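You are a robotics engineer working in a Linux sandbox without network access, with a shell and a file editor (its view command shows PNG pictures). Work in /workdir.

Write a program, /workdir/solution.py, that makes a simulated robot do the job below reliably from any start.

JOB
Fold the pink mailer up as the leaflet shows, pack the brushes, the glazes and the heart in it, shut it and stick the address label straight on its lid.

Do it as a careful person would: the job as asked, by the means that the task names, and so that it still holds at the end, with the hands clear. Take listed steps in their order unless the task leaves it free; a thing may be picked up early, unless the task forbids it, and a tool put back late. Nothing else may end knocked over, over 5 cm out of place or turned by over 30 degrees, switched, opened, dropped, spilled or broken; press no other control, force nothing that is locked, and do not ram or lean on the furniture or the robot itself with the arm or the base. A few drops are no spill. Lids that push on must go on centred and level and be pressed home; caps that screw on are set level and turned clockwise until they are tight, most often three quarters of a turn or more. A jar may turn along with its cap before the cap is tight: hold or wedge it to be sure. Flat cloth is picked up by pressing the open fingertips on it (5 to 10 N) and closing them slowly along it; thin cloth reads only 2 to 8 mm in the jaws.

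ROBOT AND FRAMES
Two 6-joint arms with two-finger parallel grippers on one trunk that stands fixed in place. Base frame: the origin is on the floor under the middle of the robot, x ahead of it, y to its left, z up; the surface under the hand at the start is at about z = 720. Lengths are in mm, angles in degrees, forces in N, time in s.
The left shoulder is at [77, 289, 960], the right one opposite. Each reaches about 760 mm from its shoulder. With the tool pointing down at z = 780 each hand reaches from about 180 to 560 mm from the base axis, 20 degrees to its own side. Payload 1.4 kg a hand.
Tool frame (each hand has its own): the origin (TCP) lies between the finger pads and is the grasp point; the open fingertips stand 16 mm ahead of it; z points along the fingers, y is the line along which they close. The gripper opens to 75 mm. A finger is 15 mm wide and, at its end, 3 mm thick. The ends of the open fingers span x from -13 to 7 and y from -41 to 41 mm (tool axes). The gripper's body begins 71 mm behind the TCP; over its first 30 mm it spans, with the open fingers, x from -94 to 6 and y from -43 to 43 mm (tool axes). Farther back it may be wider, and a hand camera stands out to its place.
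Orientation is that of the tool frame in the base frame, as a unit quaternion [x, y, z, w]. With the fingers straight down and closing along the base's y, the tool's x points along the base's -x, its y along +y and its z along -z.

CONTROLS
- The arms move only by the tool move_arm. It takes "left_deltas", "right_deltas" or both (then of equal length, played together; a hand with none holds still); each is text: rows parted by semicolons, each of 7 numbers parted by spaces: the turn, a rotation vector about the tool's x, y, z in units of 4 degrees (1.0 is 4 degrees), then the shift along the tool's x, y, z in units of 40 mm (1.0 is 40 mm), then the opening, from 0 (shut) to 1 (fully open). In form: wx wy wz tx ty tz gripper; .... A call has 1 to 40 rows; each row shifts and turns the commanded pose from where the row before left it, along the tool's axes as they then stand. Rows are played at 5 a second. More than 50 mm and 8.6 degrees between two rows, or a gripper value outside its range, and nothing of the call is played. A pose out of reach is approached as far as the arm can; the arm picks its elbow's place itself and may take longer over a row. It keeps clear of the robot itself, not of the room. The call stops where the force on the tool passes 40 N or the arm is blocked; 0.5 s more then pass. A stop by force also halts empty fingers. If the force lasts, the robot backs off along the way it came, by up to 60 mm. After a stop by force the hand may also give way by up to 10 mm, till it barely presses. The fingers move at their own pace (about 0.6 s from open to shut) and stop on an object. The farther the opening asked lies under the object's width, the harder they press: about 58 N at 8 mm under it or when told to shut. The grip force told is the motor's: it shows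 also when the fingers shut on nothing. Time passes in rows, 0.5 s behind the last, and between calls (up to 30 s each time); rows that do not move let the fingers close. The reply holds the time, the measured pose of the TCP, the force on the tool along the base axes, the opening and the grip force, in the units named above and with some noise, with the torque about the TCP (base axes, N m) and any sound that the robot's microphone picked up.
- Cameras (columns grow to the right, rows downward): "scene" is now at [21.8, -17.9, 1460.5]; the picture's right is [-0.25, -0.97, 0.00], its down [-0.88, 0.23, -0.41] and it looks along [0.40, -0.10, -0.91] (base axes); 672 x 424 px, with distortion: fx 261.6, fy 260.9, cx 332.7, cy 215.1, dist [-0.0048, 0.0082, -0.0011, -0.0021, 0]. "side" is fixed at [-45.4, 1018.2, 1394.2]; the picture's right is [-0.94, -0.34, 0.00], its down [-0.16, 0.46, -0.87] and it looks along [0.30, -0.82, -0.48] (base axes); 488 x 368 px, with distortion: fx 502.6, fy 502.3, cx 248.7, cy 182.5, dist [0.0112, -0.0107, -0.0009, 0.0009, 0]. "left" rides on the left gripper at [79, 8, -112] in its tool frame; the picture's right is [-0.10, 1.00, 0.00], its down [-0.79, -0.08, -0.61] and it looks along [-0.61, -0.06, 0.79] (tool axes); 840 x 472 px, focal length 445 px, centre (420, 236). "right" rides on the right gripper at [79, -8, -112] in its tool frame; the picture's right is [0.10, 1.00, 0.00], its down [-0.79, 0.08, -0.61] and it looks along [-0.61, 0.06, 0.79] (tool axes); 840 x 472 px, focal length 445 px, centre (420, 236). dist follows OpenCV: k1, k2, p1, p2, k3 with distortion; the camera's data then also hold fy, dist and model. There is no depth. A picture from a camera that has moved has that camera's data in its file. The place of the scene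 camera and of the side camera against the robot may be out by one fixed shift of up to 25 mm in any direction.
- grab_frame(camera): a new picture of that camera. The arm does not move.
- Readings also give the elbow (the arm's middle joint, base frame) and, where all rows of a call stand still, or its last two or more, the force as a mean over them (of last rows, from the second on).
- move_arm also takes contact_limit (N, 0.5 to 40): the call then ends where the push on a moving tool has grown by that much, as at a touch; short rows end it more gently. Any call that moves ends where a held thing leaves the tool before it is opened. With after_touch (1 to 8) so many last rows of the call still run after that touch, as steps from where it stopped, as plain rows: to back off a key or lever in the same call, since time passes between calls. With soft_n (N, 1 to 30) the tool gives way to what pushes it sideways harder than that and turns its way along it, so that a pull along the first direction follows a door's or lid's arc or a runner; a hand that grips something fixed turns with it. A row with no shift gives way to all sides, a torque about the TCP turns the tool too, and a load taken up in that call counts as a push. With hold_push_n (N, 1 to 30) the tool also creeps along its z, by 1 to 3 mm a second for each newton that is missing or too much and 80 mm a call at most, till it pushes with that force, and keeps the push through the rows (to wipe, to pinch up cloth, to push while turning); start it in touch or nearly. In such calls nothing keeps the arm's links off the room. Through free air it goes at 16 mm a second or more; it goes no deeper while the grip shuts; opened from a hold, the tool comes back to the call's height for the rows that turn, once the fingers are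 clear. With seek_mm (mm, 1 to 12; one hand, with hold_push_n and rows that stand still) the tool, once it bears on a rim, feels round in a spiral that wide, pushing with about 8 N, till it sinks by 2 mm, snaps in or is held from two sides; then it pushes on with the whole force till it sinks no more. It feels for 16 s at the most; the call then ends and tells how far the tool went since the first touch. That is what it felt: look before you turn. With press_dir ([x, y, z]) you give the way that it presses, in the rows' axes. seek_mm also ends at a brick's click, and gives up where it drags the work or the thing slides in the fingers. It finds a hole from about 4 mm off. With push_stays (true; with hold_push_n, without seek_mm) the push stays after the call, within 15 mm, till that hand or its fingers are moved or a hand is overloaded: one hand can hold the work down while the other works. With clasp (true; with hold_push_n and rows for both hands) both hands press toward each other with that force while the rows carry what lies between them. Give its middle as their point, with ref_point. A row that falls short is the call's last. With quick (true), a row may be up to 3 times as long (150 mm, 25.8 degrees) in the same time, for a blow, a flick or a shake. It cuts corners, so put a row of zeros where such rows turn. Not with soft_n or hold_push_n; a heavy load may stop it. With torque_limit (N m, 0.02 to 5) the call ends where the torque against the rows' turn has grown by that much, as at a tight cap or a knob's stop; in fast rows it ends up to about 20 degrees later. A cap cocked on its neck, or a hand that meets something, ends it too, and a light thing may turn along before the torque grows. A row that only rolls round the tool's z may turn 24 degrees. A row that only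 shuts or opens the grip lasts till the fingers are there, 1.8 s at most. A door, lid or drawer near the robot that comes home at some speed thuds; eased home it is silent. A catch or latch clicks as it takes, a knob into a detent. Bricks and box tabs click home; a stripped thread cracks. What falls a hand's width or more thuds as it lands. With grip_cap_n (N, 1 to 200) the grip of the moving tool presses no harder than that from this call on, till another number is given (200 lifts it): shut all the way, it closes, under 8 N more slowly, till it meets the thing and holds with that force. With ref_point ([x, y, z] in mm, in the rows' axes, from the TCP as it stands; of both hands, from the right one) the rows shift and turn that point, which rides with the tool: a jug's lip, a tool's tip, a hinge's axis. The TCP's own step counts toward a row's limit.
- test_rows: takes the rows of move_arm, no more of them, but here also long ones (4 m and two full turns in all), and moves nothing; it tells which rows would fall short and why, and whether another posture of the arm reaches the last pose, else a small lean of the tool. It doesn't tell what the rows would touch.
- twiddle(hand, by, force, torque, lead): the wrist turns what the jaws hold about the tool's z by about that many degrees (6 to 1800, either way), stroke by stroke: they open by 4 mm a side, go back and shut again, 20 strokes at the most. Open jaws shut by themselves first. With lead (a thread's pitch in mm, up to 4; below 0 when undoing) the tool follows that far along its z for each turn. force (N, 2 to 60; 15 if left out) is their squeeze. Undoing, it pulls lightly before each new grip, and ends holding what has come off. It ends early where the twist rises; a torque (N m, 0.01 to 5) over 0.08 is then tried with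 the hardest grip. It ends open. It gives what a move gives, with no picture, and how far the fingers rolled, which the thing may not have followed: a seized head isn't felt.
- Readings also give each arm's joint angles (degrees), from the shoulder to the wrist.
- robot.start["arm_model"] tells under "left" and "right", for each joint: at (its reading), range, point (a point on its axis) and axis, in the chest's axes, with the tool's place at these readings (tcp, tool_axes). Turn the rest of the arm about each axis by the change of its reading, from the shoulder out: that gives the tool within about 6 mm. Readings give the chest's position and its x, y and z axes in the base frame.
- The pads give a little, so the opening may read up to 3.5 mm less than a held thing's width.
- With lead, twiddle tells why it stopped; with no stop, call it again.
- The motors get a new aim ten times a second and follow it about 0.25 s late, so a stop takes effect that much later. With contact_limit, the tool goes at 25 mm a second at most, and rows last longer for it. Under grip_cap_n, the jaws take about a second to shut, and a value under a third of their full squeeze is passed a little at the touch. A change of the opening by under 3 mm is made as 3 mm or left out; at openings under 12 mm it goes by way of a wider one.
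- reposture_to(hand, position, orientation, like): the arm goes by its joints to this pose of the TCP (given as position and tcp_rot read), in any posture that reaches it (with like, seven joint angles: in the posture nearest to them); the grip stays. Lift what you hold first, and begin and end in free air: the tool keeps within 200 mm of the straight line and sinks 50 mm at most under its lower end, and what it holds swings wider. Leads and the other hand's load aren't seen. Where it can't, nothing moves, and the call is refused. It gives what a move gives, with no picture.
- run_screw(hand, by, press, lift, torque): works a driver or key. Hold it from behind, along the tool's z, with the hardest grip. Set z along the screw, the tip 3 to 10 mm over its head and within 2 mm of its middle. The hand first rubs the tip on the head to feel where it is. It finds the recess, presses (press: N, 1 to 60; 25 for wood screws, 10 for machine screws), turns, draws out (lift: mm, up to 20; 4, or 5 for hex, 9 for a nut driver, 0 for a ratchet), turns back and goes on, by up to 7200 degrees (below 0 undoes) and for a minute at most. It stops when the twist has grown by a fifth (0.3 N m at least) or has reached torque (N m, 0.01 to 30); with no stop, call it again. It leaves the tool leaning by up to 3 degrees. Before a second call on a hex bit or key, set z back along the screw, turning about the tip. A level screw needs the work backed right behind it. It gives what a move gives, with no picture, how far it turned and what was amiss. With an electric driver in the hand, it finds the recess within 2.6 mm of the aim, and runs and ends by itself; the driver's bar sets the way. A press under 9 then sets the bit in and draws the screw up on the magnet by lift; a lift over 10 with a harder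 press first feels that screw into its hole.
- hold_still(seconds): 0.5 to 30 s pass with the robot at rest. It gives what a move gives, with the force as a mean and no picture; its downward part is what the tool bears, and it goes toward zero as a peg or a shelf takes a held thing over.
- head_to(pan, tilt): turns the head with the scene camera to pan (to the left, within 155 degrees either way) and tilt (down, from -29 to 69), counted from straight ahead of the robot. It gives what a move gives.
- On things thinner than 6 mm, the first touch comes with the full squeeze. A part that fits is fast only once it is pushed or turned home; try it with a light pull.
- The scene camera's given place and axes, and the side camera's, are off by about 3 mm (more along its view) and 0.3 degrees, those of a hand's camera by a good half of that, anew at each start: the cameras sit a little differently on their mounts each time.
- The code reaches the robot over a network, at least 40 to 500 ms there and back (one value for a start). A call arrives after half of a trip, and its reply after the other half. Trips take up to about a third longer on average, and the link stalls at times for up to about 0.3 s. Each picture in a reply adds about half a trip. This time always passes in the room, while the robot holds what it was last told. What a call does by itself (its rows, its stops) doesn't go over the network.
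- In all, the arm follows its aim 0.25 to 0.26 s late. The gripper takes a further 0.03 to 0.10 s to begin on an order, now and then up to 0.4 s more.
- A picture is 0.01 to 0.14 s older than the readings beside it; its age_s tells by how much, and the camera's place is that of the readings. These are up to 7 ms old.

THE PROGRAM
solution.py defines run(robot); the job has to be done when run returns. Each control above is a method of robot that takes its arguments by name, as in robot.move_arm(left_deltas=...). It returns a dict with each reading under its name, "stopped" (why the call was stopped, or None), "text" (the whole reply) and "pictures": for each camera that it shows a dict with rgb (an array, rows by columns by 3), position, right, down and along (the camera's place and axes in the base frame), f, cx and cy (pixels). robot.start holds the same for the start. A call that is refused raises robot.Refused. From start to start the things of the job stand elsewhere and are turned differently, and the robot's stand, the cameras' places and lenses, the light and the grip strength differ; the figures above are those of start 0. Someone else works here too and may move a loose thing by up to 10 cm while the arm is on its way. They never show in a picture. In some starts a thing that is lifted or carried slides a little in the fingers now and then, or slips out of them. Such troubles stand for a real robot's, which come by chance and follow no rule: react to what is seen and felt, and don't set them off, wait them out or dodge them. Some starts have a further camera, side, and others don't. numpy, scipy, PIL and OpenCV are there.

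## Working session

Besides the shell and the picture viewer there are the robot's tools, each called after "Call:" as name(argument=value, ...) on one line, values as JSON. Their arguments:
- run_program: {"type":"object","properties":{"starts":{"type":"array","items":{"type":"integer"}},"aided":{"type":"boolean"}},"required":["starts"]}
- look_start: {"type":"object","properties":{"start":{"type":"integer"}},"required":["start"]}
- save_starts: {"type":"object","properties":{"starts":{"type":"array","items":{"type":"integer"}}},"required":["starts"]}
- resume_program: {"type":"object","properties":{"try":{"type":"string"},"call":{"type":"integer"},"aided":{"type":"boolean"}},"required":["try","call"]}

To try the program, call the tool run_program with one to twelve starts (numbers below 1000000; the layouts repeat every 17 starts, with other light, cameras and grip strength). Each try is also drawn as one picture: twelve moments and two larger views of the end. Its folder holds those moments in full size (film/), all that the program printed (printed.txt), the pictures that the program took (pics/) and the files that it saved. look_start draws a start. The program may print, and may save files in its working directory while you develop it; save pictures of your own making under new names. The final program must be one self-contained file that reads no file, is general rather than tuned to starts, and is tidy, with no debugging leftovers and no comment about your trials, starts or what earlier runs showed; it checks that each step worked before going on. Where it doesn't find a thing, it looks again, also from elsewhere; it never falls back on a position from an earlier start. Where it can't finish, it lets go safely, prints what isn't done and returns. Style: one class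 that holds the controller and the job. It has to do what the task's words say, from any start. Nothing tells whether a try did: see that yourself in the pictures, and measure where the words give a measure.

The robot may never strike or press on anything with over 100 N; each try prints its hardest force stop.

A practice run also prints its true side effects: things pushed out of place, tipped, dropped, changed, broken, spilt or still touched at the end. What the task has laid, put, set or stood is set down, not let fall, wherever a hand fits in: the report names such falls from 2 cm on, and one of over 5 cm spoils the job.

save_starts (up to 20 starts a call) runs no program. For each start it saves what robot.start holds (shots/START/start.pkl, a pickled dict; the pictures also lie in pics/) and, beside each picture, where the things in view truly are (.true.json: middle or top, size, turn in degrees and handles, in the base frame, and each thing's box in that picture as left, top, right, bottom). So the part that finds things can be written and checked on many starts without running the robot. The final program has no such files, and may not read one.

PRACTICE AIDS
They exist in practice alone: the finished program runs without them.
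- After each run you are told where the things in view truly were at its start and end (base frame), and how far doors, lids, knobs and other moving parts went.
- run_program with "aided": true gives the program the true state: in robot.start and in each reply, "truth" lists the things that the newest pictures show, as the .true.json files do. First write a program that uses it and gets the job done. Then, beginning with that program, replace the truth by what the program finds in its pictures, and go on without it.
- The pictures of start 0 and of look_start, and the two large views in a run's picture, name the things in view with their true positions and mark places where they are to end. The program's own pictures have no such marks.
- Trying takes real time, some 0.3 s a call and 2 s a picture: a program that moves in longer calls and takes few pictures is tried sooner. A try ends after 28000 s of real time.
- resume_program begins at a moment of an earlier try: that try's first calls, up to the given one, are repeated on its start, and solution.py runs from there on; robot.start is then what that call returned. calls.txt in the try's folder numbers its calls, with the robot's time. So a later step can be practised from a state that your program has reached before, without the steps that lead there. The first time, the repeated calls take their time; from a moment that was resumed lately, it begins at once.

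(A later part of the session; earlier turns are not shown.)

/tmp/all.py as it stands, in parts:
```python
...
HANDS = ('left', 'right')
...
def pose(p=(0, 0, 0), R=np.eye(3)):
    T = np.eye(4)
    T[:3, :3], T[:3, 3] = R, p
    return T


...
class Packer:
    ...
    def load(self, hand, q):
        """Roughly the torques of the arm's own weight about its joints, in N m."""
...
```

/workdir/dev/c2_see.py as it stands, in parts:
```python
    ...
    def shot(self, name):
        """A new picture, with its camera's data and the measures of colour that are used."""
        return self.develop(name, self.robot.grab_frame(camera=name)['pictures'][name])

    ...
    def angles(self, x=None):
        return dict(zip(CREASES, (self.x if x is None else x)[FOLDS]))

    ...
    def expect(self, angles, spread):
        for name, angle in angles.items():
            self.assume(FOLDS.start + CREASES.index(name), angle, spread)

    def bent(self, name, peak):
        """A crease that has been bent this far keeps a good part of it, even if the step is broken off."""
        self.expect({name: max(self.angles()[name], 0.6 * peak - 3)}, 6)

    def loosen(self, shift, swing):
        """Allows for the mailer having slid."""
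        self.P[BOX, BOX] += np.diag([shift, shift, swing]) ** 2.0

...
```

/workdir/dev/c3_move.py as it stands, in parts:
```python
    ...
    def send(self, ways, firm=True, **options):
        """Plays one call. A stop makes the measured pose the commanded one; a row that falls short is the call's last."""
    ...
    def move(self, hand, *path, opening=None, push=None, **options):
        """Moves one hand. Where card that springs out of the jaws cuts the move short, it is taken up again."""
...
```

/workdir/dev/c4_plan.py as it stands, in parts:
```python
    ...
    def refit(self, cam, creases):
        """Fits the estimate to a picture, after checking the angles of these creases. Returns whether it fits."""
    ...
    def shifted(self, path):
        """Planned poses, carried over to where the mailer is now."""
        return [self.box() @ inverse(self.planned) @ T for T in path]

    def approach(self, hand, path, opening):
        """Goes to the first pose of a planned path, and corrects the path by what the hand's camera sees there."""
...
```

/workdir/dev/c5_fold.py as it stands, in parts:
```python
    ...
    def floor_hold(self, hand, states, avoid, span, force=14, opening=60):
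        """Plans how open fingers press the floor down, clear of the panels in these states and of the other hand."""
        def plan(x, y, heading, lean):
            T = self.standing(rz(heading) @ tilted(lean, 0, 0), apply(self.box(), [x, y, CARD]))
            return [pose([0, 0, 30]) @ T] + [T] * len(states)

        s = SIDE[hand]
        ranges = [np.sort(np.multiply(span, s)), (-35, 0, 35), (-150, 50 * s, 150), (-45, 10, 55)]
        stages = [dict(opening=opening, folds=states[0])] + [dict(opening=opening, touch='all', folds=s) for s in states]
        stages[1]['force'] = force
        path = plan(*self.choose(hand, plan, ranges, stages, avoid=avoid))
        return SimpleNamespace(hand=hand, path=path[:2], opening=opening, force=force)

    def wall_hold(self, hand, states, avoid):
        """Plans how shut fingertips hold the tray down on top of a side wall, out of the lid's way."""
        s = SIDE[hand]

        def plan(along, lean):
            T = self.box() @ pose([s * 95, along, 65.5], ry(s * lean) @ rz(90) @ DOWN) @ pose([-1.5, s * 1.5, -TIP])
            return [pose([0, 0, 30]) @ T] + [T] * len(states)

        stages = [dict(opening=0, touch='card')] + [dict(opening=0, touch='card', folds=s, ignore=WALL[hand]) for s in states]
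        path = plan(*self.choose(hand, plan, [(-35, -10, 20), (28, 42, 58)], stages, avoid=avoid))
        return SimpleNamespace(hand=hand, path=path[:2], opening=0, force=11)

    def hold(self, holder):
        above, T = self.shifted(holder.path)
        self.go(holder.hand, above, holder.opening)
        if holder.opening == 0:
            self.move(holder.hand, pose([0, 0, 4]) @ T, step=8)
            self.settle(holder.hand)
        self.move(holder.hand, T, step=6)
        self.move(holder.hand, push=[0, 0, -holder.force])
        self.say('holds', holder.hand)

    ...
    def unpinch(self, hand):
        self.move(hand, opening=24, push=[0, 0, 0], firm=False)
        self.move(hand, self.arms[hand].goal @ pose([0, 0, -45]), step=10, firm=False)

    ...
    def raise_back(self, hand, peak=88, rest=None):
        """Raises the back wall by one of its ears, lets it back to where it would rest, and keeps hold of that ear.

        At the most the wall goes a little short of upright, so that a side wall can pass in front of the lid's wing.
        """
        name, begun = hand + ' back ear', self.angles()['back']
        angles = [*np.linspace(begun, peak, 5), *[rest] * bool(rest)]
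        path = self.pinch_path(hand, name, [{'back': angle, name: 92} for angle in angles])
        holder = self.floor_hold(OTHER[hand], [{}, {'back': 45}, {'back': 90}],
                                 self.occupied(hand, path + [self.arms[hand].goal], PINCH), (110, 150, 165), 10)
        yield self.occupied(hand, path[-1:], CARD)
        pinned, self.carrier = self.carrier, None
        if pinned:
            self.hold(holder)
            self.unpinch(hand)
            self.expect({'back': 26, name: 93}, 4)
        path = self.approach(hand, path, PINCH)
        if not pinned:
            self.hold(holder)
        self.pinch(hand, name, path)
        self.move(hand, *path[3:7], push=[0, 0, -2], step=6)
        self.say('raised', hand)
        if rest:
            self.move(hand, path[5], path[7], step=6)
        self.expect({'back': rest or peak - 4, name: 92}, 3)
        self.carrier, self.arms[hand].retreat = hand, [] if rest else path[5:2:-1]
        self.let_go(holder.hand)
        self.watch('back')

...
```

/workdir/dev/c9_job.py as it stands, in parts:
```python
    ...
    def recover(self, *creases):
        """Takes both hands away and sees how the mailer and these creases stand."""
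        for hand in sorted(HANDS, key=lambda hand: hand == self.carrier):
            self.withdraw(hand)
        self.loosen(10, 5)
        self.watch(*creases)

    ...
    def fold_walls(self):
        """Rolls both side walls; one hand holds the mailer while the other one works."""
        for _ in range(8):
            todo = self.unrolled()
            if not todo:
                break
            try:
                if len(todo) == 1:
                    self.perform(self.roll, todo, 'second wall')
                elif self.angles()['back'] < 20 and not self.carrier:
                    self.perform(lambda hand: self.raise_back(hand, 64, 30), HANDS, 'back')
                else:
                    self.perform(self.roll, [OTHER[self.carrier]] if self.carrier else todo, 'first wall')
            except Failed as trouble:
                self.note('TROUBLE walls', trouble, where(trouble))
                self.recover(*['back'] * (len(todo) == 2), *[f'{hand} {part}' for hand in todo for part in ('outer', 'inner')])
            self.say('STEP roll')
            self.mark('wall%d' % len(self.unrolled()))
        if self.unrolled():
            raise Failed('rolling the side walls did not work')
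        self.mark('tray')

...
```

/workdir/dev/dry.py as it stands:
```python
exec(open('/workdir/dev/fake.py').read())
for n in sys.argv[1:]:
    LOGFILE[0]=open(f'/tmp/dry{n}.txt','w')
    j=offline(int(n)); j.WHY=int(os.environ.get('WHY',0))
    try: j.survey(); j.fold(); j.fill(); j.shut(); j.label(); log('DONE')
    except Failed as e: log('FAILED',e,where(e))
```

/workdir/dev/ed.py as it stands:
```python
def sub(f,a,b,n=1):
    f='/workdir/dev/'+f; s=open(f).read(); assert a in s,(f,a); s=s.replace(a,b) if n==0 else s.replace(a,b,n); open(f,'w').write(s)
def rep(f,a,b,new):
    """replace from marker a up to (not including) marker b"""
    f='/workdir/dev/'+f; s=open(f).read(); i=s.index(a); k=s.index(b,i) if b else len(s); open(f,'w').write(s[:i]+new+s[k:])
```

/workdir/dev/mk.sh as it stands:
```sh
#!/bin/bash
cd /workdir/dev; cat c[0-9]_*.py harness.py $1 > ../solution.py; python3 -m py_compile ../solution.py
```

```bash
cd /workdir; sed -n '228,$p' runs/077_start36/log.txt | cut -c1-215 | head -50
```

```text
   q [52.6, 27.7, 0.0, 127.9, 8.1, 128.8, 61.2] [19.6, 30.1, 0.0, 133.8, -5.9, 79.9, -16.2] 2.0 59.6
  TROUBLE walls an arm was stopped: out of reach move:888 play:881 drive:851 <genexpr>:851 send:865
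  realign left [-4.1 -4.4 -7.5]
  track scene 495 0.49 moved [29.   5.1 -0. ]
  gauge back expected 24 likely [0. 0.] range 1576
  gauge left outer expected 0 likely [0. 8.] range 949
  gauge left inner expected 50 likely [32. 60.] range 446
  gauge right outer expected 0 likely [0. 8.] range 871
  gauge right inner expected 16 likely [ 0. 40.] range 471
  track scene 488 0.76 moved [ 1.1 -1.1 -0.3]
  gauge back expected -9 likely [0. 0.] range 1534
  gauge left outer expected -4 likely [ 0. 12.] range 977
  gauge left inner expected 40 likely [20. 48.] range 457
  gauge right outer expected 4 likely [0. 8.] range 884
  gauge right inner expected 14 likely [ 0. 40.] range 428
  track scene 488 0.75 moved [ 0.2 -0.8  0.2]
  gauge back expected -9 likely [0. 0.] range 1557
  gauge left outer expected -0 likely [ 0. 12.] range 988
  gauge left inner expected 35 likely [24. 56.] range 460
  gauge right outer expected 4 likely [0. 8.] range 871
  gauge right inner expected 13 likely [ 0. 36.] range 436
  track scene 487 0.75 moved [ 0.1 -0.1 -0. ]
#373 t964 watched | box[343, -14, 747] y-75 t25 F108 B25 lfe94 lbe92 rfe94 rbe98 lt8 li40 ri9 | off [31.7 -2.5  0.3] F-33 B-34 lt-8 li-6 
#373 t964 STEP roll | box[343, -14, 747] y-75 t25 F108 B25 lfe94 lbe92 rfe94 rbe98 lt8 li40 ri9 | off [31.7 -2.5  0.3] F-33 B-34 lt-8 li-6 
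MARK wall2 call 373 time 964 cpu 78
  rehearsed back left [374.7 -16.5 -74.7] 0.81 False
  track left 136 0.21 moved [-2.6  0.8 -0.3]
  TROUBLE walls the mailer is not where it was fold_walls:2310 perform:1225 raise_back:1658 approach:1239
  track scene 487 0.76 moved [ 0.1  0.  -0. ]
  gauge back expected -9 likely [0. 0.] range 1531
  gauge left outer expected -2 likely [ 0. 12.] range 978
  gauge left inner expected 35 likely [28. 56.] range 471
  gauge right outer expected 4 likely [0. 8.] range 859
  gauge right inner expected 12 likely [ 0. 36.] range 436
  track scene 486 0.76 moved [-0.1  0.1  0. ]
  gauge back expected -9 likely [0. 0.] range 1533
  gauge left outer expected -1 likely [ 0. 16.] range 978
  gauge left inner expected 35 likely [28. 56.] range 471
  gauge right outer expected 4 likely [0. 8.] range 859
  gauge right inner expected 11 likely [ 0. 36.] range 437
  track scene 486 0.76 moved [-0.   0.1 -0. ]
  gauge back expected -9 likely [0. 0.] range 1537
  gauge left outer expected -1 likely [ 0. 12.] range 981
  gauge left inner expected 35 likely [28. 56.] range 471
  gauge right outer expected 4 likely [0. 8.] range 872
  gauge right inner expected 11 likely [ 0. 36.] range 438
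  track scene 486 0.76 moved [-0. -0.  0.]
#381 t983 watched | box[343, -14, 747] y-75 t25 F108 B25 lfe94 lbe92 rfe94 rbe98 lt8 li40 ri9 | off [31.7 -2.4  0.2] F-33 B-34 lt-8 li-5 ro+4 
#381 t983 STEP roll | box[343, -14, 747] y-75 t25 F108 B25 lfe94 lbe92 rfe94 rbe98 lt8 li40 ri9 | off [31.7 -2.4  0.2] F-33 B-34 lt-8 li-5 ro+4 
MARK wall2 call 381 time 983 cpu 84
```

```bash
cd /workdir/dev; cat > /tmp/e4.py <<'E'
from ed import *
sub('c5_fold.py','''        pinned, self.carrier = self.carrier, None
        if pinned:
            self.hold(holder)
            self.unpinch(hand)
            self.expect({'back': 26, name: 93}, 4)
        path = self.approach(hand, path, PINCH)
        if not pinned:
            self.hold(holder)
''','''        pinned, self.carrier = self.carrier, None
        if pinned:
            self.hold(holder)
            self.unpinch(hand)
            self.expect({'back': 26, name: 93}, 4)
        elif begun > 15:
            self.hold(holder, 75)       # the lid's weight may have tipped the floor up
            self.loosen(10, 4)
            self.refit(self.shot('scene'), ['back'])
        path = self.approach(hand, path, PINCH)
        if not pinned and begun <= 15:
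            self.hold(holder)
''')
sub('c5_fold.py','''    def hold(self, holder):
        above, T = self.shifted(holder.path)
        self.go(holder.hand, above, holder.opening)
''','''    def hold(self, holder, height=30):
        T, = self.shifted([holder.pose])
        self.go(holder.hand, pose([0, 0, height]) @ T, holder.opening)
''')
sub('c5_fold.py','''SimpleNamespace(hand=hand, path=path[:2], opening=opening, force=force)''','''SimpleNamespace(hand=hand, pose=path[1], opening=opening, force=force)''')
sub('c5_fold.py','''SimpleNamespace(hand=hand, path=path[:2], opening=0, force=11)''','''SimpleNamespace(hand=hand, pose=path[1], opening=0, force=11)''')
sub('c5_fold.py','''        self.move(hand, *path[3:7], push=[0, 0, -2], step=6)
''','''        self.bent('back', 45)
        self.move(hand, *path[3:7], push=[0, 0, -2], step=6)
''')
sub('c9_job.py','''                self.recover(*['back'] * (len(todo) == 2), *[f'{hand} {part}' for hand in todo for part in ('outer', 'inner')])
''','''                x, P, raised = self.x.copy(), self.P.copy(), self.angles()['back'] > 15
                self.recover(*['back'] * (len(todo) == 2), *[f'{hand} {part}' for hand in todo for part in ('outer', 'inner')])
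                if raised and self.angles()['back'] < 15:
                    self.x, self.P = x, P       # the blank has tipped onto its lid
                    self.expect({'back': 26}, 4)
''')
E
PYTHONPATH=. python3 /tmp/e4.py; grep -n "holder.path" c*.py; cd ..; grep -n "roll \|seated\|TROUBLE\|squeezed\|STEP roll\|holds\|mid \|deep \|pressed" runs/077_start38/log.txt | cut -c1-200 | sed -n '1,200p' | awk -F: '$1>270' | head -70
```

```text
272:#455 t1275 roll 7 r miss[ 1.7  3.6 -0.7] F[ 0 -3  3] o22 | box[395, -14, 723] y-82 t2 rfe89 rbe91 ro88 rt85 ri70
273:#456 t1277 roll 8 r miss[-4.1  4.4  2.9] F[ 4 -4  5] o14 | rfe90 rbe89 lo3 ro89 rt82 ri84
274:#457 t1278 squeezed r miss[-4.1  4.5  3. ] F[ 3 -4  5] o14 | rt81 ri85
275:#459 t1281 mid r miss[-5.4  6.6  9.1] F[ 2 -6 16] o17 | box[395, -15, 721] y-82 t0 F83 B89 lfe96 lbe93 rt80 ri86
276:#460 t1283 deep r miss[-5.1  9.6 10.4] F[ 1 -3 13] o16 | rfe91 rbe90 ro90 rt73 ri97
277:#461 t1285 pressed r miss[-5.1  8.2  5.4] F[ 1 -1 18] o16 | rfe90 rt72 ri98
285:#469 t1298 seated r miss[-1.   4.1  0.8] F[ 1  0 21] o13 | box[394, -19, 721] y-81 t0 F87 B90 lfe93 lbe92 rt91 ri88
288:#478 t1320 STEP roll | box[394, -20, 721] y-81 t0 F87 B90 lfe93 lbe92 rfe89 rbe89 lo3 lt51 li48 ro89 rt91 ri88 | off [-2.9  3.   0. ] lt-51 li+54 
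292:#483 t1343 holds r miss[-1.3 -1.3 -1.1] F[ 0  0 18] o30 | B88
293:#488 t1350 roll 0 l miss[-2.2 -2.5 -0.3] F[-3  0  2] o0 | lo2 lt52
294:#489 t1353 roll 1 l miss[ -9.7  -6.4 -11.7] F[-3  1 -1] o0 | lo45
295:#490 t1354 roll 2 l miss[-20.1   0.4 -13.5] F[-9 -1  4] o40 | box[396, -24, 721] y-83 t0 B87 lo20 lt65 li57
296:#491 t1355 squeezed l miss[-20.1   0.5 -13.5] F[-8 -1  4] o40 | 
297:  TROUBLE walls the tabs of the left wall do not click fold_walls:2308 perform:1225 roll:1758
302:#499 t1378 STEP roll | box[396, -24, 721] y-82 t0 F87 B87 L-1 lfe93 lbe92 rfe89 rbe89 lo21 lt52 li49 ro89 rt91 ri88 | off [-1.8  3.1 -0.1] lt-12 li+15 
306:#504 t1404 holds r miss[-0.5 -1.3 -1.1] F[ 0  0 16] o30 | box[398, -28, 721] y-82 t0 lo19
307:#509 t1410 roll 0 l miss[-1.9  4.1  1.2] F[-4 -2  1] o72 | box[399, -28, 721] y-82 t0 lfe82 lbe126 lo36
308:#510 t1412 roll 1 l miss[8.7 2.2 4.2] F[ 1  1 -1] o72 | lfe84 lbe99 lo46
309:#511 t1413 roll 2 l miss[ 2.4 -0.8 -2.1] F[ 1  0 -1] o72 | lo47
310:#512 t1415 roll 3 l miss[-0.9 -1.7 -3.8] F[-3 -3 -1] o72 | lfe86 lo59
313:#514 t1417 roll 4 l miss[-4.1 -3.  -4.9] F[-5 -2  1] o72 | lfe88 lo75 lt51 li50
314:#515 t1419 roll 5 l miss[-2.8 -2.7 -7.1] F[3 1 2] o57 | box[399, -29, 721] y-82 t0 lfe87 lbe86 lo66 lt-20 li134
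315:#516 t1420 roll 6 l miss[ 4.2 -2.3 -1.9] F[-7 -5  2] o58 | box[399, -29, 723] y-82 t1 F89 B88 lfe120 lbe117 lo70 lt-11 li126
316:#517 t1422 roll 7 l miss[16.1  1.3 10.6] F[-9 -5  8] o59 | box[401, -30, 728] y-83 t4 F91 B90 lfe134 lbe128 lo76 lt-6 li120
317:#518 t1423 roll 8 l miss[21.7  2.2 12.6] F[-4 -2  5] o59 | box[402, -31, 727] y-83 t4 lfe135 lo77
318:#519 t1424 squeezed l miss[22.5  2.6 10.7] F[-5 -3  4] o59 | box[402, -31, 727] y-84 t3 lbe129 lo78 lt-7
319:  TROUBLE walls the tabs of the left wall do not click fold_walls:2308 perform:1225 roll:1758
```

```bash
cd /workdir; cat dev/dryall.sh; cat dev/e51.py; bash dev/mk.sh e51.py; time bash dev/dryall.sh 2 4 10 8 2>&1 | tail -30
```

```text
#!/bin/bash
# dryall.sh layouts...   (two at a time, in the background)
cd /workdir/dev; rm -f /tmp/dry*.txt /tmp/dryerr*
printf '%s\n' "$@" | WHY=1 OMP_NUM_THREADS=1 xargs -P2 -I{} sh -c 'timeout 500 python3 dry.py {} > /tmp/dryerr{} 2>&1'
for n in "$@"; do echo "== $n $(grep STEP /tmp/dry$n.txt | tail -1 | cut -c1-90) $(tail -1 /tmp/dry$n.txt | cut -c1-60) $(tail -n1 /tmp/dryerr$n | cut -c1-150)"; grep -E "TROUBLE" /tmp/dry$n.txt | cut -c1-150 | uniq -c | head -3; done
CK=None
def experiment(j):
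    j.survey(); j.say('surveyed'); j.mark('cal')
    pickle.dump(dict(things=j.things,places=j.places,edge=j.edge,x=j.x),open('world.pkl','wb'))
    T=j.robot.truth
    if T:
        m=T['pink mailer']; G=j.box()@inverse(pose([*m['centre'][:2],720],rz(m['yaw'])))
        for n,k in (('brushes','brushes'),('glazes','glazes'),('heart','heart'),('board','goods board'),('label','address label')):
            if k in T:
                t=T[k]; log('ERR',n,difference(j.places[n],G@pose([*t['centre'][:2],t['foot_top_z'][1]],rz(t['yaw']-90*(n=='heart'))))[[0,1,2,5]])
    log('edge',j.edge,'leaflet',j.places['leaflet'][:3,3],{h:j.things[h+' furniture'].T[1,3] for h in HANDS})
    j.fold(); j.fill(); j.shut(); j.label(); j.snap('scene'); j.say('DONE'); print('done',j.label_off)
== 2 STEP bending the lid by 80 degrees t862 cpu 99 [409.3  45.4 -89.5]   in jaws 1.00 -0.005078024220147359 [ -0. -27.   0.] -0.069 AttributeError: 'types.SimpleNamespace' object has no attribute 'pose'
== 4 STEP bending the lid by 80 degrees t916 cpu 123 [392.3 -16.2 -93.9]   in jaws 1.00 -0.03506937439221325 [  0. -27.   0.] -0.0673 AttributeError: 'types.SimpleNamespace' object has no attribute 'pose'
      1   TROUBLE bending the front ear by 80 degrees there is no place on the table that leaves room for the hands until_done:2361 perform:1281
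== 10 STEP bending the lid by 80 degrees t853 cpu 85 [433.  -32.1 -91.4]   in jaws 1.00 0.04548484608070069 [  0. -27.  -0.] -0.06542 AttributeError: 'types.SimpleNamespace' object has no attribute 'pose'
== 8 STEP bending the lid by 80 degrees t807 cpu 82 [414.3 -28.2 -90.9]   in jaws 1.00 -0.0036002755275803544 [  0. -27.  -0.] -0.06 AttributeError: 'types.SimpleNamespace' object has no attribute 'pose'
real	3m41.116s
user	6m56.467s
sys	0m2.429s
```

```bash
cd /workdir; cat dev/c8_label.py; grep -v "^  *why" /tmp/dry4.txt | cut -c1-150 | sed -n 1,75p
```

```text
    # ------------------------------------------------------------ the label
    # Its frame: origin in the middle of its face, Y from the barcode end, which overhangs the feeder, to the other one.

    @staticmethod
    def on_label(T, tip, heading, pitch, flip, opening=0.0):
        """The pose with the lower fingertip at a place in the label's frame, pointing along the label and down."""
        R = rx(-pitch) @ rz(heading) @ rx(-90)
        return T @ pose(tip + R @ [0, -opening / 2, 0], R @ rz(180 * (flip > 0))) @ pose([-1.5, 0, -TIP])

    def spot_label(self, hand):
        """Measures where the label lies on its feeder, with a hand's camera."""
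        for reach, far in ((25, (130, 170, 260)), (130, (220, 280, 330)), (130, (150, 200, 330))):
            cam = self.look_down(hand, self.places['label'][:3, 3], far)
            score, T = self.locate(cam, 'label', self.places['label'], reach, 12 if reach < 100 else 48, DARK)
            self.note('label', '%.2f' % score, difference(T, self.places['label'])[[0, 1, 5]])
            if score > 0.65:
                self.keep('label', T)
                self.keep('feeder', T)
                if reach < 100 or far[1] < 250:
                    return
        raise Failed('the label is not to be seen')

    def scoop_plan(self, hand, heading, pitch, flip):
        """The lower finger goes under the label's free end and bends it up; then the upper one closes on it."""
        flat, steep = (rx(-angle) @ rz(heading)[:, 1] for angle in (0, pitch))
        wide, under = np.interp(pitch, (35, 70), (30, 50)), NIP - 11 * flat + 11 * steep
        tips = [(under - 45 * steep, wide), (under - 6 * flat, wide), (under, wide), (NIP, wide), (NIP, 0)]
        return [(self.on_label(self.places['label'], tip, heading, pitch, flip, gap), gap) for tip, gap in tips]

    def lay_plan(self, heading, pitch, flip, nip=NIP):
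        """The far end of the label comes down first; then the rest is rolled down toward the fingers."""
        place, poses = self.box() @ LABEL, []
        for chord, lift in ((pitch + 3, 25), (pitch + 3, 6), (pitch, 0), (0.7 * pitch, 0), (0.4 * pitch, 0), (9, 0)):
            length = (39 - nip[1]) * (1 - np.radians(pitch - chord) ** 2 / 10)
            tip = np.array([nip[0], 38, lift]) + rx(-chord) @ [0, -length, 0]
            poses.append(self.on_label(place, tip, heading, pitch, flip))
        away = [pose(place[:3, :3] @ rz(heading) @ [0, -back, back / 5]) @ poses[-1] for back in (14, 35)]
        return [*poses, *away, pose([0, 0, 30]) @ away[-1]]

    def label_plan(self, hand):
        """How one hand takes the label and lays it, and how the other one pins its far end."""
        def plan(heading, flip, steep, pitch):
            return [T for T, _ in self.scoop_plan(hand, heading, steep, flip)] + self.lay_plan(heading, pitch, flip)

        stages = [dict(opening=45)] + [dict(opening=gap, touch='card', ignore=['label']) for gap in (45, 45, 45, 0)]
        stages = [dict(stage, folds=SHUT) for stage in stages + [dict(opening=10, touch='card')] * 9]
        ranges = [(-25, 0, 25), (-1, 0, 1), (30, 35, 84), (36, 40, 64)]
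        heading, flip, steep, pitch = self.choose(hand, plan, ranges, stages, jumps=(0, 1, 2, 3, *range(5, 13)))
        place = self.box() @ LABEL

        def pin(twist, forward, leftward):
            T = self.standing(place[:3, :3] @ tilted(forward, leftward, twist), apply(place, [0, 26, 0]))
            return [pose([0, 0, 30]) @ T, T]

        ranges = [(-180, 90, 180), (-45, -SIDE[hand] * 25, 45), (-45, -10, 30)]
        values = self.choose(OTHER[hand], pin, ranges, [dict(opening=0, touch='card', folds=SHUT)] * 2,
                             avoid=self.occupied(hand, self.lay_plan(heading, pitch, flip)[5::3], 14))
        self.note('label plan', [heading, flip, steep, pitch], values)
        return heading, flip, steep, pitch, SimpleNamespace(hand=OTHER[hand], path=pin(*values), opening=0, force=8)

    def take_label(self, hand, heading, flip, steep):
        """Pinches the overhanging end of the label and lifts it off the feeder."""
        path = self.scoop_plan(hand, heading, steep, flip)
        self.go(hand, *path[0])
        for k, (T, gap) in enumerate(path[1:]):
            self.move(hand, T, opening=gap, ramp=True, step=3, grip_cap_n=200)
            if k == 0:
                self.settle(hand)
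            self.lab('scoop %d' % k, hand)
        self.move(hand)
        self.move(hand, pose([0, 0, 70]) @ T, step=4)
        self.lab('lifted', hand)
        del self.things['label']
        self.arms[hand].cargo = np.array([(x, 0, z, 8) for x in (-18, 18) for z in (35, 55, 75)], float)

    def label_in_jaws(self, hand, heading, flip):
        """The true heading and place of the fingertips on the label, as the other hand's camera sees them."""
        for way in ([0, -0.2, -1], [0.3 * SIDE[hand], -0.2, -1]):
            with suppress(Failed):
                cam = self.look(OTHER[hand], apply(self.tool(hand), [0, 0, 45]), self.box()[:3, :3] @ way, (170, 200, 300))
                self.track(cam)
                held = self.tool(hand) @ inverse(self.on_label(np.eye(4), NIP, heading, 0, flip))
                score, T = max((self.locate(cam, 'label', held @ about(NIP, rx(-sag)), 15, 24, PINK)
                                for sag in range(-4, 13, 4)), key=lambda found: found[0])
                T = inverse(T) @ self.tool(hand)
                self.note('in jaws', '%.2f' % score, np.degrees(np.arctan2(-T[0, 2], T[1, 2])) - heading, apply(T, [1.5, 0, TIP]), T[2, 2])
                if score > 0.55:
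                    return np.degrees(np.arctan2(-T[0, 2], T[1, 2])), apply(T, [1.5, 0, TIP])
        if self.locate(self.shot('scene'), 'label', self.places['label'], 20, 24, DARK)[0] > 0.6:
            raise Failed('the label has stayed on its feeder')
        return heading, NIP

    def lay_label(self, hand, heading, flip, pitch, holder):
        """Lays the label on the lid, and draws the finger off its glue while the other hand pins it."""
        for _ in range(3):
            self.go(hand, self.lay_plan(heading, pitch, flip)[0])
            self.loosen(1, 0.4)
            if self.track(self.shot(hand)):
                break
            self.loosen(10, 5)
            self.watch()
        heading, nip = self.label_in_jaws(hand, heading, flip)
        path = self.lay_plan(heading, pitch, flip, nip)
        self.move(hand, path[1], step=6)
        self.settle(hand, within=0.6)
        self.lab('near', hand)
        self.arms[hand].cargo, self.label_laid = np.zeros((0, 4)), True
        self.move(hand, *path[2:6], step=4, firm=False)
        self.lab('down', hand)
        with suppress(Failed):
            self.hold(holder)
        self.move(hand, opening=14, firm=False)
        self.move(hand, *path[6:8], step=3, firm=False)
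        self.move(hand, path[8], step=10, firm=False)
        self.lab('off', hand)
        self.let_go(holder.hand)
        self.rest(hand)

    def stick_label(self, hand):
        """Takes the label from its feeder and lays it on the lid."""
        self.label_plan(hand)
        yield
        self.spot_label(hand)
        self.planned = self.box()
        heading, flip, steep, pitch, holder = self.label_plan(hand)
        self.take_label(hand, heading, flip, steep)
        self.lay_label(hand, heading, flip, pitch, holder)

    def label_on_lid(self, hand):
        """The label's pose in the mailer's frame, as a hand's camera sees it from above."""
        cam = self.look(hand, apply(self.box(), [0, 0, 66]), self.box()[:3, :3] @ [-0.3 * SIDE[hand], 0.1, -1], (180, 220, 300))
        self.refit(cam, ())
        score, T = self.locate(cam, 'label', self.box() @ LABEL, 45, 30, PINK)
        self.note('label on lid', '%.2f' % score, difference(T, self.box() @ LABEL)[[0, 1, 5]])
        if score < 0.5:
            raise Failed('the label is not to be seen on the lid')
        return inverse(self.box()) @ T

    def press_label(self, hand):
        """Dabs the label down all over with the open fingertips, and sees how far it is off its place."""
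        def dabs(place):
            def plan(twist, forward):
                R = place[:3, :3] @ rz(90 if twist > 0 else -90) @ ry(forward) @ DOWN
                return [self.standing(R, apply(place, [0, y, 0])) for y in np.linspace(31, -31, 6)]

            return plan(*self.choose(hand, plan, [(-1, 0, 1), (-40, 0, 40)], [dict(opening=26, touch='card')] * 6))

        dabs(self.box() @ LABEL)
        yield
        place = self.label_on_lid(hand)
        path = dabs(self.box() @ place)
        self.go(hand, pose([0, 0, 30]) @ path[0], 26)
        for T in path:
            self.move(hand, pose([0, 0, 7]) @ T, step=8)
            self.move(hand, T, push=[0, 0, -8], step=3)
            self.move(hand, pose([0, 0, 7]) @ T, push=[0, 0, 0], step=3)
        self.move(hand, pose([0, 0, 40]) @ path[-1], step=10)
        error = difference(self.label_on_lid(hand), LABEL)
        self.rest(hand)
        self.label_off = np.hypot(*error[:2]), abs(error[5])
  rehearsed back ear left [220.5  41.8 -92.4] 1.05 False
STEP bending the back ear by 80 degrees t57 cpu 9 [220.5  41.8 -92.4]
  rehearsed back ear right [220.5  41.8 -92.4] 1.05 False
STEP bending the back ear by 80 degrees t108 cpu 17 [220.5  41.8 -92.4]
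  rehearsed front left [220.5  41.8 -92.4] -9.00 False
  rehearsed front right [220.5  41.8 -92.4] -9.00 False
  rehearsed front right [ 372.7  -26.8 -128.4] 2.47 True
STEP bending the front by 38 degrees t146 cpu 24 [ 372.7  -26.8 -128.4]
  rehearsed overfold left [ 372.7  -26.8 -128.4] -9.00 False
  rehearsed overfold right [ 372.7  -26.8 -128.4] 1.53 False
STEP bending the front by 66 degrees t178 cpu 26 [ 372.7  -26.8 -128.4]
  rehearsed front ear left [ 372.7  -26.8 -128.4] 1.10 False
STEP bending the front ear by 80 degrees t226 cpu 31 [ 372.7  -26.8 -128.4]
  rehearsed front ear right [ 372.7  -26.8 -128.4] -9.00 False
  rehearsed front ear right [ 396.5  -31.2 -139.4] -9.00 False
  rehearsed front ear right [ 357.9   -0.3 -123.1] -9.00 False
  rehearsed front ear right [ 378.8   32.8 -135.6] -9.00 False
  rehearsed front ear right [ 321.     5.3 -108.1] -9.00 False
  rehearsed front ear right [ 368.6  -27.3 -133.2] -9.00 False
  rehearsed front ear right [ 347.7   51.2 -124.6] -9.00 False
  rehearsed front ear right [ 360.8  109.8 -134.3] -9.00 False
  rehearsed front ear right [ 326.    -8.  -119.3] -9.00 False
  rehearsed front ear right [ 334.2   13.5 -136.7] -9.00 False
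  rehearsed front ear right [ 326.6  114.2 -132.6] -9.00 False
  TROUBLE bending the front ear by 80 degrees there is no place on the table that leaves room for the hands until_done:2361 perform:1281
STEP bending the front ear by 80 degrees t231 cpu 59 [ 372.7  -26.8 -128.4]
  rehearsed front ear right [ 372.7  -26.8 -128.4] -9.00 False
  rehearsed front ear right [325.7  44.5 -46.8] 1.49 True
STEP bending the front ear by 80 degrees t305 cpu 69 [325.7  44.5 -46.8]
  rehearsed side left [325.7  44.5 -46.8] -9.00 False
  rehearsed side right [325.7  44.5 -46.8] 1.43 False
STEP bending the inner by 9 degrees t318 cpu 71 [325.7  44.5 -46.8]
  rehearsed side left [325.7  44.5 -46.8] -9.00 False
  rehearsed side left [ 349.6  -15.5 -122.8] 1.40 True
STEP bending the inner by 9 degrees t355 cpu 75 [ 349.6  -15.5 -122.8]
  rehearsed back left [ 349.6  -15.5 -122.8] -9.00 False
  rehearsed back right [ 349.6  -15.5 -122.8] 1.84 False
STEP roll t386 cpu 80 [ 349.6  -15.5 -122.8]
  rehearsed first wall left [ 349.6  -15.5 -122.8] 0.61 False
  rehearsed first wall left [392.3 -16.2 -93.9] 1.04 True
STEP roll t469 cpu 92 [392.3 -16.2 -93.9]
  rehearsed second wall right [392.3 -16.2 -93.9] 0.85 False
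STEP roll t532 cpu 96 [392.3 -16.2 -93.9]
  rehearsed lid left [392.3 -16.2 -93.9] 1.12 False
STEP bending the wing by 80 degrees t581 cpu 100 [392.3 -16.2 -93.9]
  rehearsed lid right [392.3 -16.2 -93.9] 0.87 False
STEP bending the wing by 80 degrees t638 cpu 104 [392.3 -16.2 -93.9]
  rehearsed lid left [392.3 -16.2 -93.9] 1.08 False
STEP bending the flap by 68 degrees t684 cpu 107 [392.3 -16.2 -93.9]
  rehearsed lid left [392.3 -16.2 -93.9] 1.62 False
STEP packing the brushes t723 cpu 110 [392.3 -16.2 -93.9]
  rehearsed lid left [392.3 -16.2 -93.9] 1.09 False
STEP packing the brushes t737 cpu 110 [392.3 -16.2 -93.9]
  rehearsed lid left [392.3 -16.2 -93.9] 1.70 False
STEP packing the glazes t770 cpu 113 [392.3 -16.2 -93.9]
  rehearsed lid left [392.3 -16.2 -93.9] 1.29 False
STEP packing the glazes t784 cpu 113 [392.3 -16.2 -93.9]
  rehearsed lid left [392.3 -16.2 -93.9] 2.19 False
STEP packing the heart t841 cpu 117 [392.3 -16.2 -93.9]
  label plan [-11.2  -0.1  69.4  42. ] [168.6  15.2 -13.5]
  rehearsed lid left [392.3 -16.2 -93.9] 1.07 False
STEP bending the lid by 80 degrees t916 cpu 123 [392.3 -16.2 -93.9]
  label plan [-9.7 -0.1 69.6 42.6] [167.3  12.7 -13.2]
  rehearsed lid right [392.3 -16.2 -93.9] 1.04 False
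  label 1.00 [0. 0. 0.]
  label plan [-15.   -0.1  68.1  42.6] [124.4  33.2 -12.4]
  in jaws 1.00 -0.03506937439221325 [  0. -27.   0.] -0.0673650175564714
```

```bash
cd /workdir; sed -i 's/SimpleNamespace(hand=OTHER\[hand\], path=pin(\*values), opening=0, force=8)/SimpleNamespace(hand=OTHER[hand], pose=pin(*values)[1], opening=0, force=8)/' dev/c8_label.py; cat > /tmp/w.py <<'E'
exec(open('/workdir/dev/fake.py').read())
for n in range(17):
    W=pickle.load(open(f'/workdir/dev/worlds/{n}.pkl','rb'))
    f=lambda k:'%s(%d,%d,%d)'%(k[:4],*W['places'][k][:2,3],np.degrees(np.arctan2(W['places'][k][1,0],W['places'][k][0,0])))
    print(n,W['x'][:3].round(),'edge',W['edge'],f('leaflet'),f('board'),f('feeder'),[int(W['things'][h+' furniture'].T[1,3]) for h in HANDS])
E
python3 /tmp/w.py; grep -E "rehearsed|edge" runs/077_start38/log.txt | head -30
```

```text
0 [ 291. -117. -118.] edge 5 leaf(643,-62,-94) boar(358,244,70) feed(365,-490,-105) [820, -1105]
1 [ 451. -171.  -75.] edge 340 leaf(846,-85,-96) boar(571,199,87) feed(478,-501,-127) [825, -1230]
2 [330. -25. -79.] edge 5 leaf(674,-28,-81) boar(516,365,-173) feed(355,-415,-89) [915, -1005]
3 [299. -88. -59.] edge 210 leaf(614,-31,-72) boar(250,305,175) feed(277,-426,-86) [865, -1055]
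4 [220.  42. -92.] edge 210 leaf(632,-4,-79) boar(264,430,-88) feed(281,-308,-105) [975, -945]
5 [ 438. -172.  -94.] edge 335 leaf(834,-100,-81) boar(635,315,57) feed(544,-489,-123) [820, -1100]
6 [ 390. -145. -160.] edge 5 leaf(685,-91,-91) boar(344,300,-105) feed(388,-495,-107) [825, -1105]
7 [329. -13. -84.] edge 230 leaf(720,30,-92) boar(483,430,25) feed(415,-346,-87) [970, -1230]
8 [376.  -1. -75.] edge 5 leaf(683,0,-91) boar(471,356,-56) feed(415,-310,-117) [920, -1005]
9 [ 435.  -48. -110.] edge 285 leaf(759,-89,-87) boar(483,389,70) feed(468,-464,-82) [875, -1055]
10 [ 321. -222.  -97.] edge 5 leaf(669,-194,-87) boar(378,256,-52) feed(374,-513,-86) [770, -1155]
11 [314.  16. -79.] edge 5 leaf(666,12,-83) boar(434,358,10) feed(334,-395,-103) [875, -1045]
12 [ 345.  -85. -106.] edge 240 leaf(723,-150,-89) boar(368,249,90) feed(372,-529,-88) [770, -1145]
13 [ 326. -161.  -80.] edge 5 leaf(667,-89,-97) boar(362,213,-141) feed(348,-549,-89) [775, -1155]
14 [ 367. -155. -111.] edge 235 leaf(737,-89,-88) boar(416,280,-158) feed(437,-457,-124) [825, -1100]
15 [375.  44. -65.] edge 235 leaf(735,6,-83) boar(544,455,-107) feed(408,-365,-56) [975, -945]
16 [ 446. -142. -107.] edge 285 leaf(783,-93,-93) boar(490,246,126) feed(409,-472,-96) [820, -1100]
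edge 5 leaflet [632.8  -4.3 720. ] {'left': np.float64(975.0), 'right': np.float64(-940.0)}
  rehearsed back ear left [220.3  42.3 -92.4] 1.02 False
  rehearsed back ear left [220.8  38.9 -93.1] 1.05 False
  rehearsed back ear right [220.5  39.3 -93.1] 0.17 False
  rehearsed back ear right [ 348.6   -5.  -118.9] 0.51 True
  rehearsed back ear right [ 325.    10.4 -109.9] 0.91 True
  rehearsed front left [ 328.6   20.8 -109.4] 1.07 False
  rehearsed front left [ 387.6  -19.3 -125.8] -9.00 False
  rehearsed front right [ 387.6  -19.3 -125.8] 2.60 False
  rehearsed overfold left [ 394.7  -26.7 -126.6] -9.00 False
  rehearsed overfold right [ 394.7  -26.7 -126.6] 1.51 False
  rehearsed front ear left [ 395.7  -29.3 -126.4] 1.26 False
  rehearsed front ear right [ 396.2  -30.  -126.3] 0.40 False
  rehearsed front ear right [323.3 -26.9 -62.3] 1.93 True
  rehearsed side left [339.9 -34.  -56.5] 1.04 False
  rehearsed side left [345.4 -40.8 -56.5] 1.08 False
  rehearsed side left [347.4 -47.6 -55.6] 1.05 False
  rehearsed side right [367.9 -88.4 -53.1] 1.11 False
  rehearsed back left [366.5 -88.2 -53.3] 1.24 False
  rehearsed first wall right [365.1 -88.2 -53. ] -9.00 False
  rehearsed first wall right [391.5 -15.  -80.1] 0.84 True
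  rehearsed second wall left [391.1 -17.  -81. ] 0.84 False
  rehearsed second wall left [394.2 -20.9 -82.1] 0.73 False
```

```bash
cd /workdir; bash dev/mk.sh e51.py; python3 - <<'E'
import pickle
W=pickle.load(open('/workdir/dev/worlds/4.pkl','rb')); W['edge']=5; pickle.dump(W,open('/workdir/dev/worlds/4.pkl','wb'))
E
bash dev/dryall.sh 8 10 2>&1 | tail
```

```text
== 8 STEP pressing the label on t922 cpu 85 [414.3 -28.2 -90.9] DONE 
== 10 STEP pressing the label on t970 cpu 90 [433.  -32.1 -91.4] DONE 
```

Call:
run_program(starts=[42,44,45,47,51,53,55,56,54,58,60,46], aided=true)

```text
start 42: the program ran to its end; ended at 1629 s after 709 calls; force stops 0; side effects: none; picture: runs/079_start42/film.png
truly, at the start (base frame, mm): pink mailer middle [375.0, -1.0, 721.0], turned -76.0 degrees; brushes middle [533.0, 399.0, 738.0], turned -58.0 degrees; pink mailer inside top [379.0, 0.0, 723.0], turned -76.0 degrees; glazes middle [471.0, 357.0, 739.0], turned -53.0 degrees; heart middle [419.0, 298.0, 738.0], turned -62.0 degrees; address label middle [413.0, -312.0, 795.0], turned -116.0 degrees; label feeder middle [453.0, -332.0, 757.0], turned -116.0 degrees; pink mailer right inner wall middle [425.0, -194.0, 721.0], turned to 0.0 degrees (shut 90.0, open 0.0); pink mailer right wall top middle [416.0, -161.0, 721.0], turned to -0.0 degrees (shut 90.0, open 0.0); goods board middle [471.0, 357.0, 725.0], turned -56.0 degrees; pink mailer right front ear middle [319.0, -140.0, 721.0], turned to -0.0 degrees (shut 90.0, open 0.0); pink mailer right outer wall middle [408.0, -127.0, 721.0], turned to -0.0 degrees (shut 90.0, open 0.0); pink mailer right back ear middle [492.0, -96.0, 721.0], turned to 0.0 degrees (shut 90.0, open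 0.0)
truly, at the end (base frame, mm): pink mailer middle [411.0, -8.0, 721.0], turned -89.0 degrees; brushes middle [454.0, -7.0, 731.0], turned -89.0 degrees; pink mailer inside top [415.0, -8.0, 723.0], turned -89.0 degrees; glazes middle [426.0, -8.0, 732.0], turned -89.0 degrees; heart middle [388.0, -11.0, 731.0], turned -89.0 degrees; address label middle [412.0, -31.0, 784.0], turned -89.0 degrees; label feeder middle [453.0, -332.0, 757.0], turned -116.0 degrees; goods board middle [471.0, 357.0, 725.0], turned -56.0 degrees; pink mailer right wall top middle [412.0, -103.0, 785.0], turned to 88.7 degrees (shut 90.0, open 0.0); pink mailer left wall top middle [409.0, 87.0, 785.0], turned to 89.1 degrees (shut 90.0, open 0.0); pink mailer right front ear middle [379.0, -104.0, 752.0], turned to 89.8 degrees (shut 90.0, open 0.0); pink mailer right outer wall middle [413.0, -107.0, 753.0], turned to 89.6 degrees (shut 90.0, open 0.0)
truly, parts that move: pink mailer right inner wall turns from 90 (shut) to 0 (open) degrees: 0 at the start, 0 to 133.6 on the way, 90.7 at the end; pink mailer right wall top turns from 90 (shut) to 0 (open) degrees: -0 at the start, -0.2 to 89 on the way, 88.7 at the end; pink mailer right front ear turns from 90 (shut) to 0 (open) degrees: -0 at the start, -5.8 to 159.2 on the way, 89.8 at the end; pink mailer right outer wall turns from 90 (shut) to 0 (open) degrees: -0 at the start, -0.1 to 90.5 on the way, 89.6 at the end; pink mailer right back ear turns from 90 (shut) to 0 (open) degrees: 0 at the start, 0 to 172 on the way, 90.1 at the end; pink mailer left inner wall turns from 90 (shut) to 0 (open) degrees: 0 at the start, 0 to 109.9 on the way, 90.2 at the end; pink mailer left wall top turns from 90 (shut) to 0 (open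) degrees: -0 at the start, -4.4 to 89.5 on the way, 89.1 at the end; pink mailer left outer wall turns from 90 (shut) to 0 (open) degrees: -0 at the start, -0.1 to 91.9 on the way, 89.6 at the end
done (np.float64(1.6465333751773994), np.float64(0.4999999999999997))

start 44: the program ran to its end; ended at 1271 s after 422 calls; force stops 0; side effects: none; picture: runs/079_start44/film.png
truly, at the start (base frame, mm): pink mailer middle [324.0, -223.0, 721.0], turned -97.0 degrees; brushes middle [441.0, 305.0, 738.0], turned -53.0 degrees; pink mailer inside top [328.0, -224.0, 723.0], turned -97.0 degrees; glazes middle [383.0, 258.0, 739.0], turned -48.0 degrees; heart middle [337.0, 194.0, 738.0], turned -57.0 degrees; address label middle [380.0, -516.0, 795.0], turned -86.0 degrees; pink mailer front wall middle [235.0, -212.0, 721.0], turned to 0.0 degrees (shut 90.0, open 0.0); pink mailer left front ear middle [251.0, -92.0, 721.0], turned to -0.0 degrees (shut 90.0, open 0.0); pink mailer left outer wall middle [340.0, -94.0, 721.0], turned to -0.0 degrees (shut 90.0, open 0.0); pink mailer left inner wall middle [349.0, -26.0, 721.0], turned to 0.0 degrees (shut 90.0, open 0.0); pink mailer left wall top middle [345.0, -60.0, 721.0], turned to -0.0 degrees (shut 90.0, open 0.0); pink mailer back wall middle [414.0, -235.0, 721.0], turned to -0.0 degrees (shut 90.0, open 0.0); pink mailer left back ear middle [428.0, -114.0, 721.0], turned to 0.0 degrees (shut 90.0, open 0.0); pink mailer right front ear middle [221.0, -333.0, 721.0], turned to -0.0 degrees (shut 90.0, open 0.0); pink mailer right outer wall middle [308.0, -352.0, 721.0], turned to -0.0 degrees (shut 90.0, open 0.0); goods board middle [383.0, 258.0, 725.0], turned -51.0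 degrees
truly, at the end (base frame, mm): pink mailer middle [397.0, -132.0, 780.0], turned -122.0 degrees; brushes middle [441.0, 305.0, 738.0], turned -53.0 degrees; pink mailer inside top [398.0, -133.0, 777.0], turned -122.0 degrees; glazes middle [383.0, 258.0, 739.0], turned -48.0 degrees; heart middle [337.0, 194.0, 738.0], turned -57.0 degrees; address label middle [380.0, -516.0, 795.0], turned -86.0 degrees; pink mailer right inner wall middle [299.0, -305.0, 781.0], turned to 17.3 degrees (shut 90.0, open 0.0); label feeder middle [425.0, -513.0, 757.0], turned -86.0 degrees; pink mailer right wall top middle [309.0, -272.0, 780.0], turned to -0.4 degrees (shut 90.0, open 0.0); pink mailer right front ear middle [371.0, -231.0, 815.0], turned to 84.5 degrees (shut 90.0, open 0.0); pink mailer right outer wall middle [328.0, -243.0, 780.0], turned to -0.3 degrees (shut 90.0, open 0.0); pink mailer right back ear middle [373.0, -232.0, 748.0], turned to 85.5 degrees (shut 90.0, open 0.0); goods board middle [383.0, 258.0, 725.0], turned -51.0 degrees; pink mailer right lid wing middle [443.0, -291.0, 722.0], turned to 0.4 degrees (shut 90.0, open 0.0); pink mailer front wall middle [422.0, -148.0, 841.0], turned to 88.6 degrees (shut 90.0, open 0.0); pink mailer lid middle [501.0, -197.0, 722.0], turned to -0.0 degrees (shut 90.0, open 0.0)
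truly, parts that move: pink mailer front wall turns from 90 (shut) to 0 (open) degrees: 0 at the start, 0 to 137.7 on the way, 88.6 at the end; pink mailer left front ear turns from 90 (shut) to 0 (open) degrees: -0 at the start, -4.2 to 162.1 on the way, 89.5 at the end; pink mailer left outer wall turns from 90 (shut) to 0 (open) degrees: -0 at the start, -0.1 to 92.2 on the way, 89.6 at the end; pink mailer left inner wall turns from 90 (shut) to 0 (open) degrees: 0 at the start, 0 to 98.3 on the way, 85.3 at the end; pink mailer left wall top turns from 90 (shut) to 0 (open) degrees: -0 at the start, -4.1 to 94.3 on the way, 94 at the end; pink mailer back wall turns from 90 (shut) to 0 (open) degrees: -0 at the start, -0 to 88.6 on the way, 88.3 at the end; pink mailer left back ear turns from 90 (shut) to 0 (open) degrees: 0 at the start, 0 to 172 on the way, 89.5 at the end; pink mailer right front ear turns from 90 (shut) to 0 (open) degrees: -0 at the start, -4.2 to 160.7 on the way, 84.5 at the end
too many troubles

start 45: the program ran to its end; ended at 1497 s after 623 calls; force stops 0; side effects: kit board is still touched; picture: runs/079_start45/film.png
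truly, at the start (base frame, mm): pink mailer middle [311.0, 16.0, 721.0], turned -79.0 degrees; brushes middle [416.0, 433.0, 738.0], turned 9.0 degrees; pink mailer inside top [315.0, 17.0, 723.0], turned -79.0 degrees; glazes middle [431.0, 360.0, 739.0], turned 14.0 degrees; heart middle [465.0, 289.0, 738.0], turned 5.0 degrees; address label middle [333.0, -399.0, 795.0], turned -104.0 degrees; pink mailer front wall middle [222.0, -1.0, 721.0], turned to 0.0 degrees (shut 90.0, open 0.0); goods board middle [431.0, 360.0, 725.0], turned 11.0 degrees; pink mailer right front ear middle [245.0, -120.0, 721.0], turned to -0.0 degrees (shut 90.0, open 0.0); pink mailer right outer wall middle [335.0, -112.0, 721.0], turned to -0.0 degrees (shut 90.0, open 0.0); pink mailer right wall top middle [341.0, -146.0, 721.0], turned to -0.0 degrees (shut 90.0, open 0.0); pink mailer left inner wall middle [274.0, 212.0, 721.0], turned to 0.0 degrees (shut 90.0, open 0.0); pink mailer back wall middle [400.0, 32.0, 721.0], turned to -0.0 degrees (shut 90.0, open 0.0); pink mailer right back ear middle [421.0, -87.0, 721.0], turned to 0.0 degrees (shut 90.0, open 0.0); pink mailer right inner wall middle [347.0, -180.0, 721.0], turned to 0.0 degrees (shut 90.0, open 0.0); pink mailer left front ear middle [201.0, 119.0, 721.0], turned to -0.0 degrees (shut 90.0, open 0.0)
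truly, at the end (base frame, mm): pink mailer middle [418.0, -22.0, 721.0], turned -90.0 degrees; brushes middle [434.0, -18.0, 731.0], turned -91.0 degrees; pink mailer inside top [422.0, -22.0, 723.0], turned -90.0 degrees; glazes middle [433.0, 360.0, 739.0], turned 14.0 degrees; heart middle [468.0, 290.0, 738.0], turned 5.0 degrees; address label middle [333.0, -399.0, 795.0], turned -104.0 degrees; goods board middle [434.0, 361.0, 725.0], turned 11.0 degrees; pink mailer left wall top middle [417.0, 115.0, 774.0], turned to 53.2 degrees (shut 90.0, open 0.0); pink mailer left outer wall middle [417.0, 96.0, 746.0], turned to 51.3 degrees (shut 90.0, open 0.0); label feeder middle [377.0, -410.0, 757.0], turned -104.0 degrees; pink mailer left inner wall middle [417.0, 83.0, 783.0], turned to 64.7 degrees (shut 90.0, open 0.0); pink mailer left front ear middle [383.0, 73.0, 753.0], turned to 89.5 degrees (shut 90.0, open 0.0); pink mailer left back ear middle [452.0, 73.0, 753.0], turned to 89.5 degrees (shut 90.0, open 0.0); pink mailer left lid wing middle [496.0, 71.0, 845.0], turned to 76.6 degrees (shut 90.0, open 0.0); pink mailer front wall middle [358.0, -23.0, 753.0], turned to 87.9 degrees (shut 90.0, open 0.0); pink mailer back wall middle [479.0, -22.0, 753.0], turned to 86.5 degrees (shut 90.0, open 0.0)
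truly, parts that move: pink mailer front wall turns from 90 (shut) to 0 (open) degrees: 0 at the start, 0 to 137.6 on the way, 87.9 at the end; pink mailer right front ear turns from 90 (shut) to 0 (open) degrees: -0 at the start, -4.2 to 161.7 on the way, 89.7 at the end; pink mailer right outer wall turns from 90 (shut) to 0 (open) degrees: -0 at the start, -0.5 to 92 on the way, 89.6 at the end; pink mailer right wall top turns from 90 (shut) to 0 (open) degrees: -0 at the start, -4.4 to 90.7 on the way, 90.5 at the end; pink mailer left inner wall turns from 90 (shut) to 0 (open) degrees: 0 at the start, 0 to 109.4 on the way, 64.7 at the end; pink mailer back wall turns from 90 (shut) to 0 (open) degrees: -0 at the start, -0.1 to 91.2 on the way, 86.5 at the end; pink mailer right back ear turns from 90 (shut) to 0 (open) degrees: 0 at the start, 0 to 172 on the way, 89.7 at the end; pink mailer right inner wall turns from 90 (shut) to 0 (open) degrees: 0 at the start, 0 to 109.8 on the way, 88.9 at the end
too many troubles

start 47: the program ran to its end; ended at 1796 s after 770 calls; force stops 2, the hardest at 41 N; side effects: none; picture: runs/079_start47/film.png
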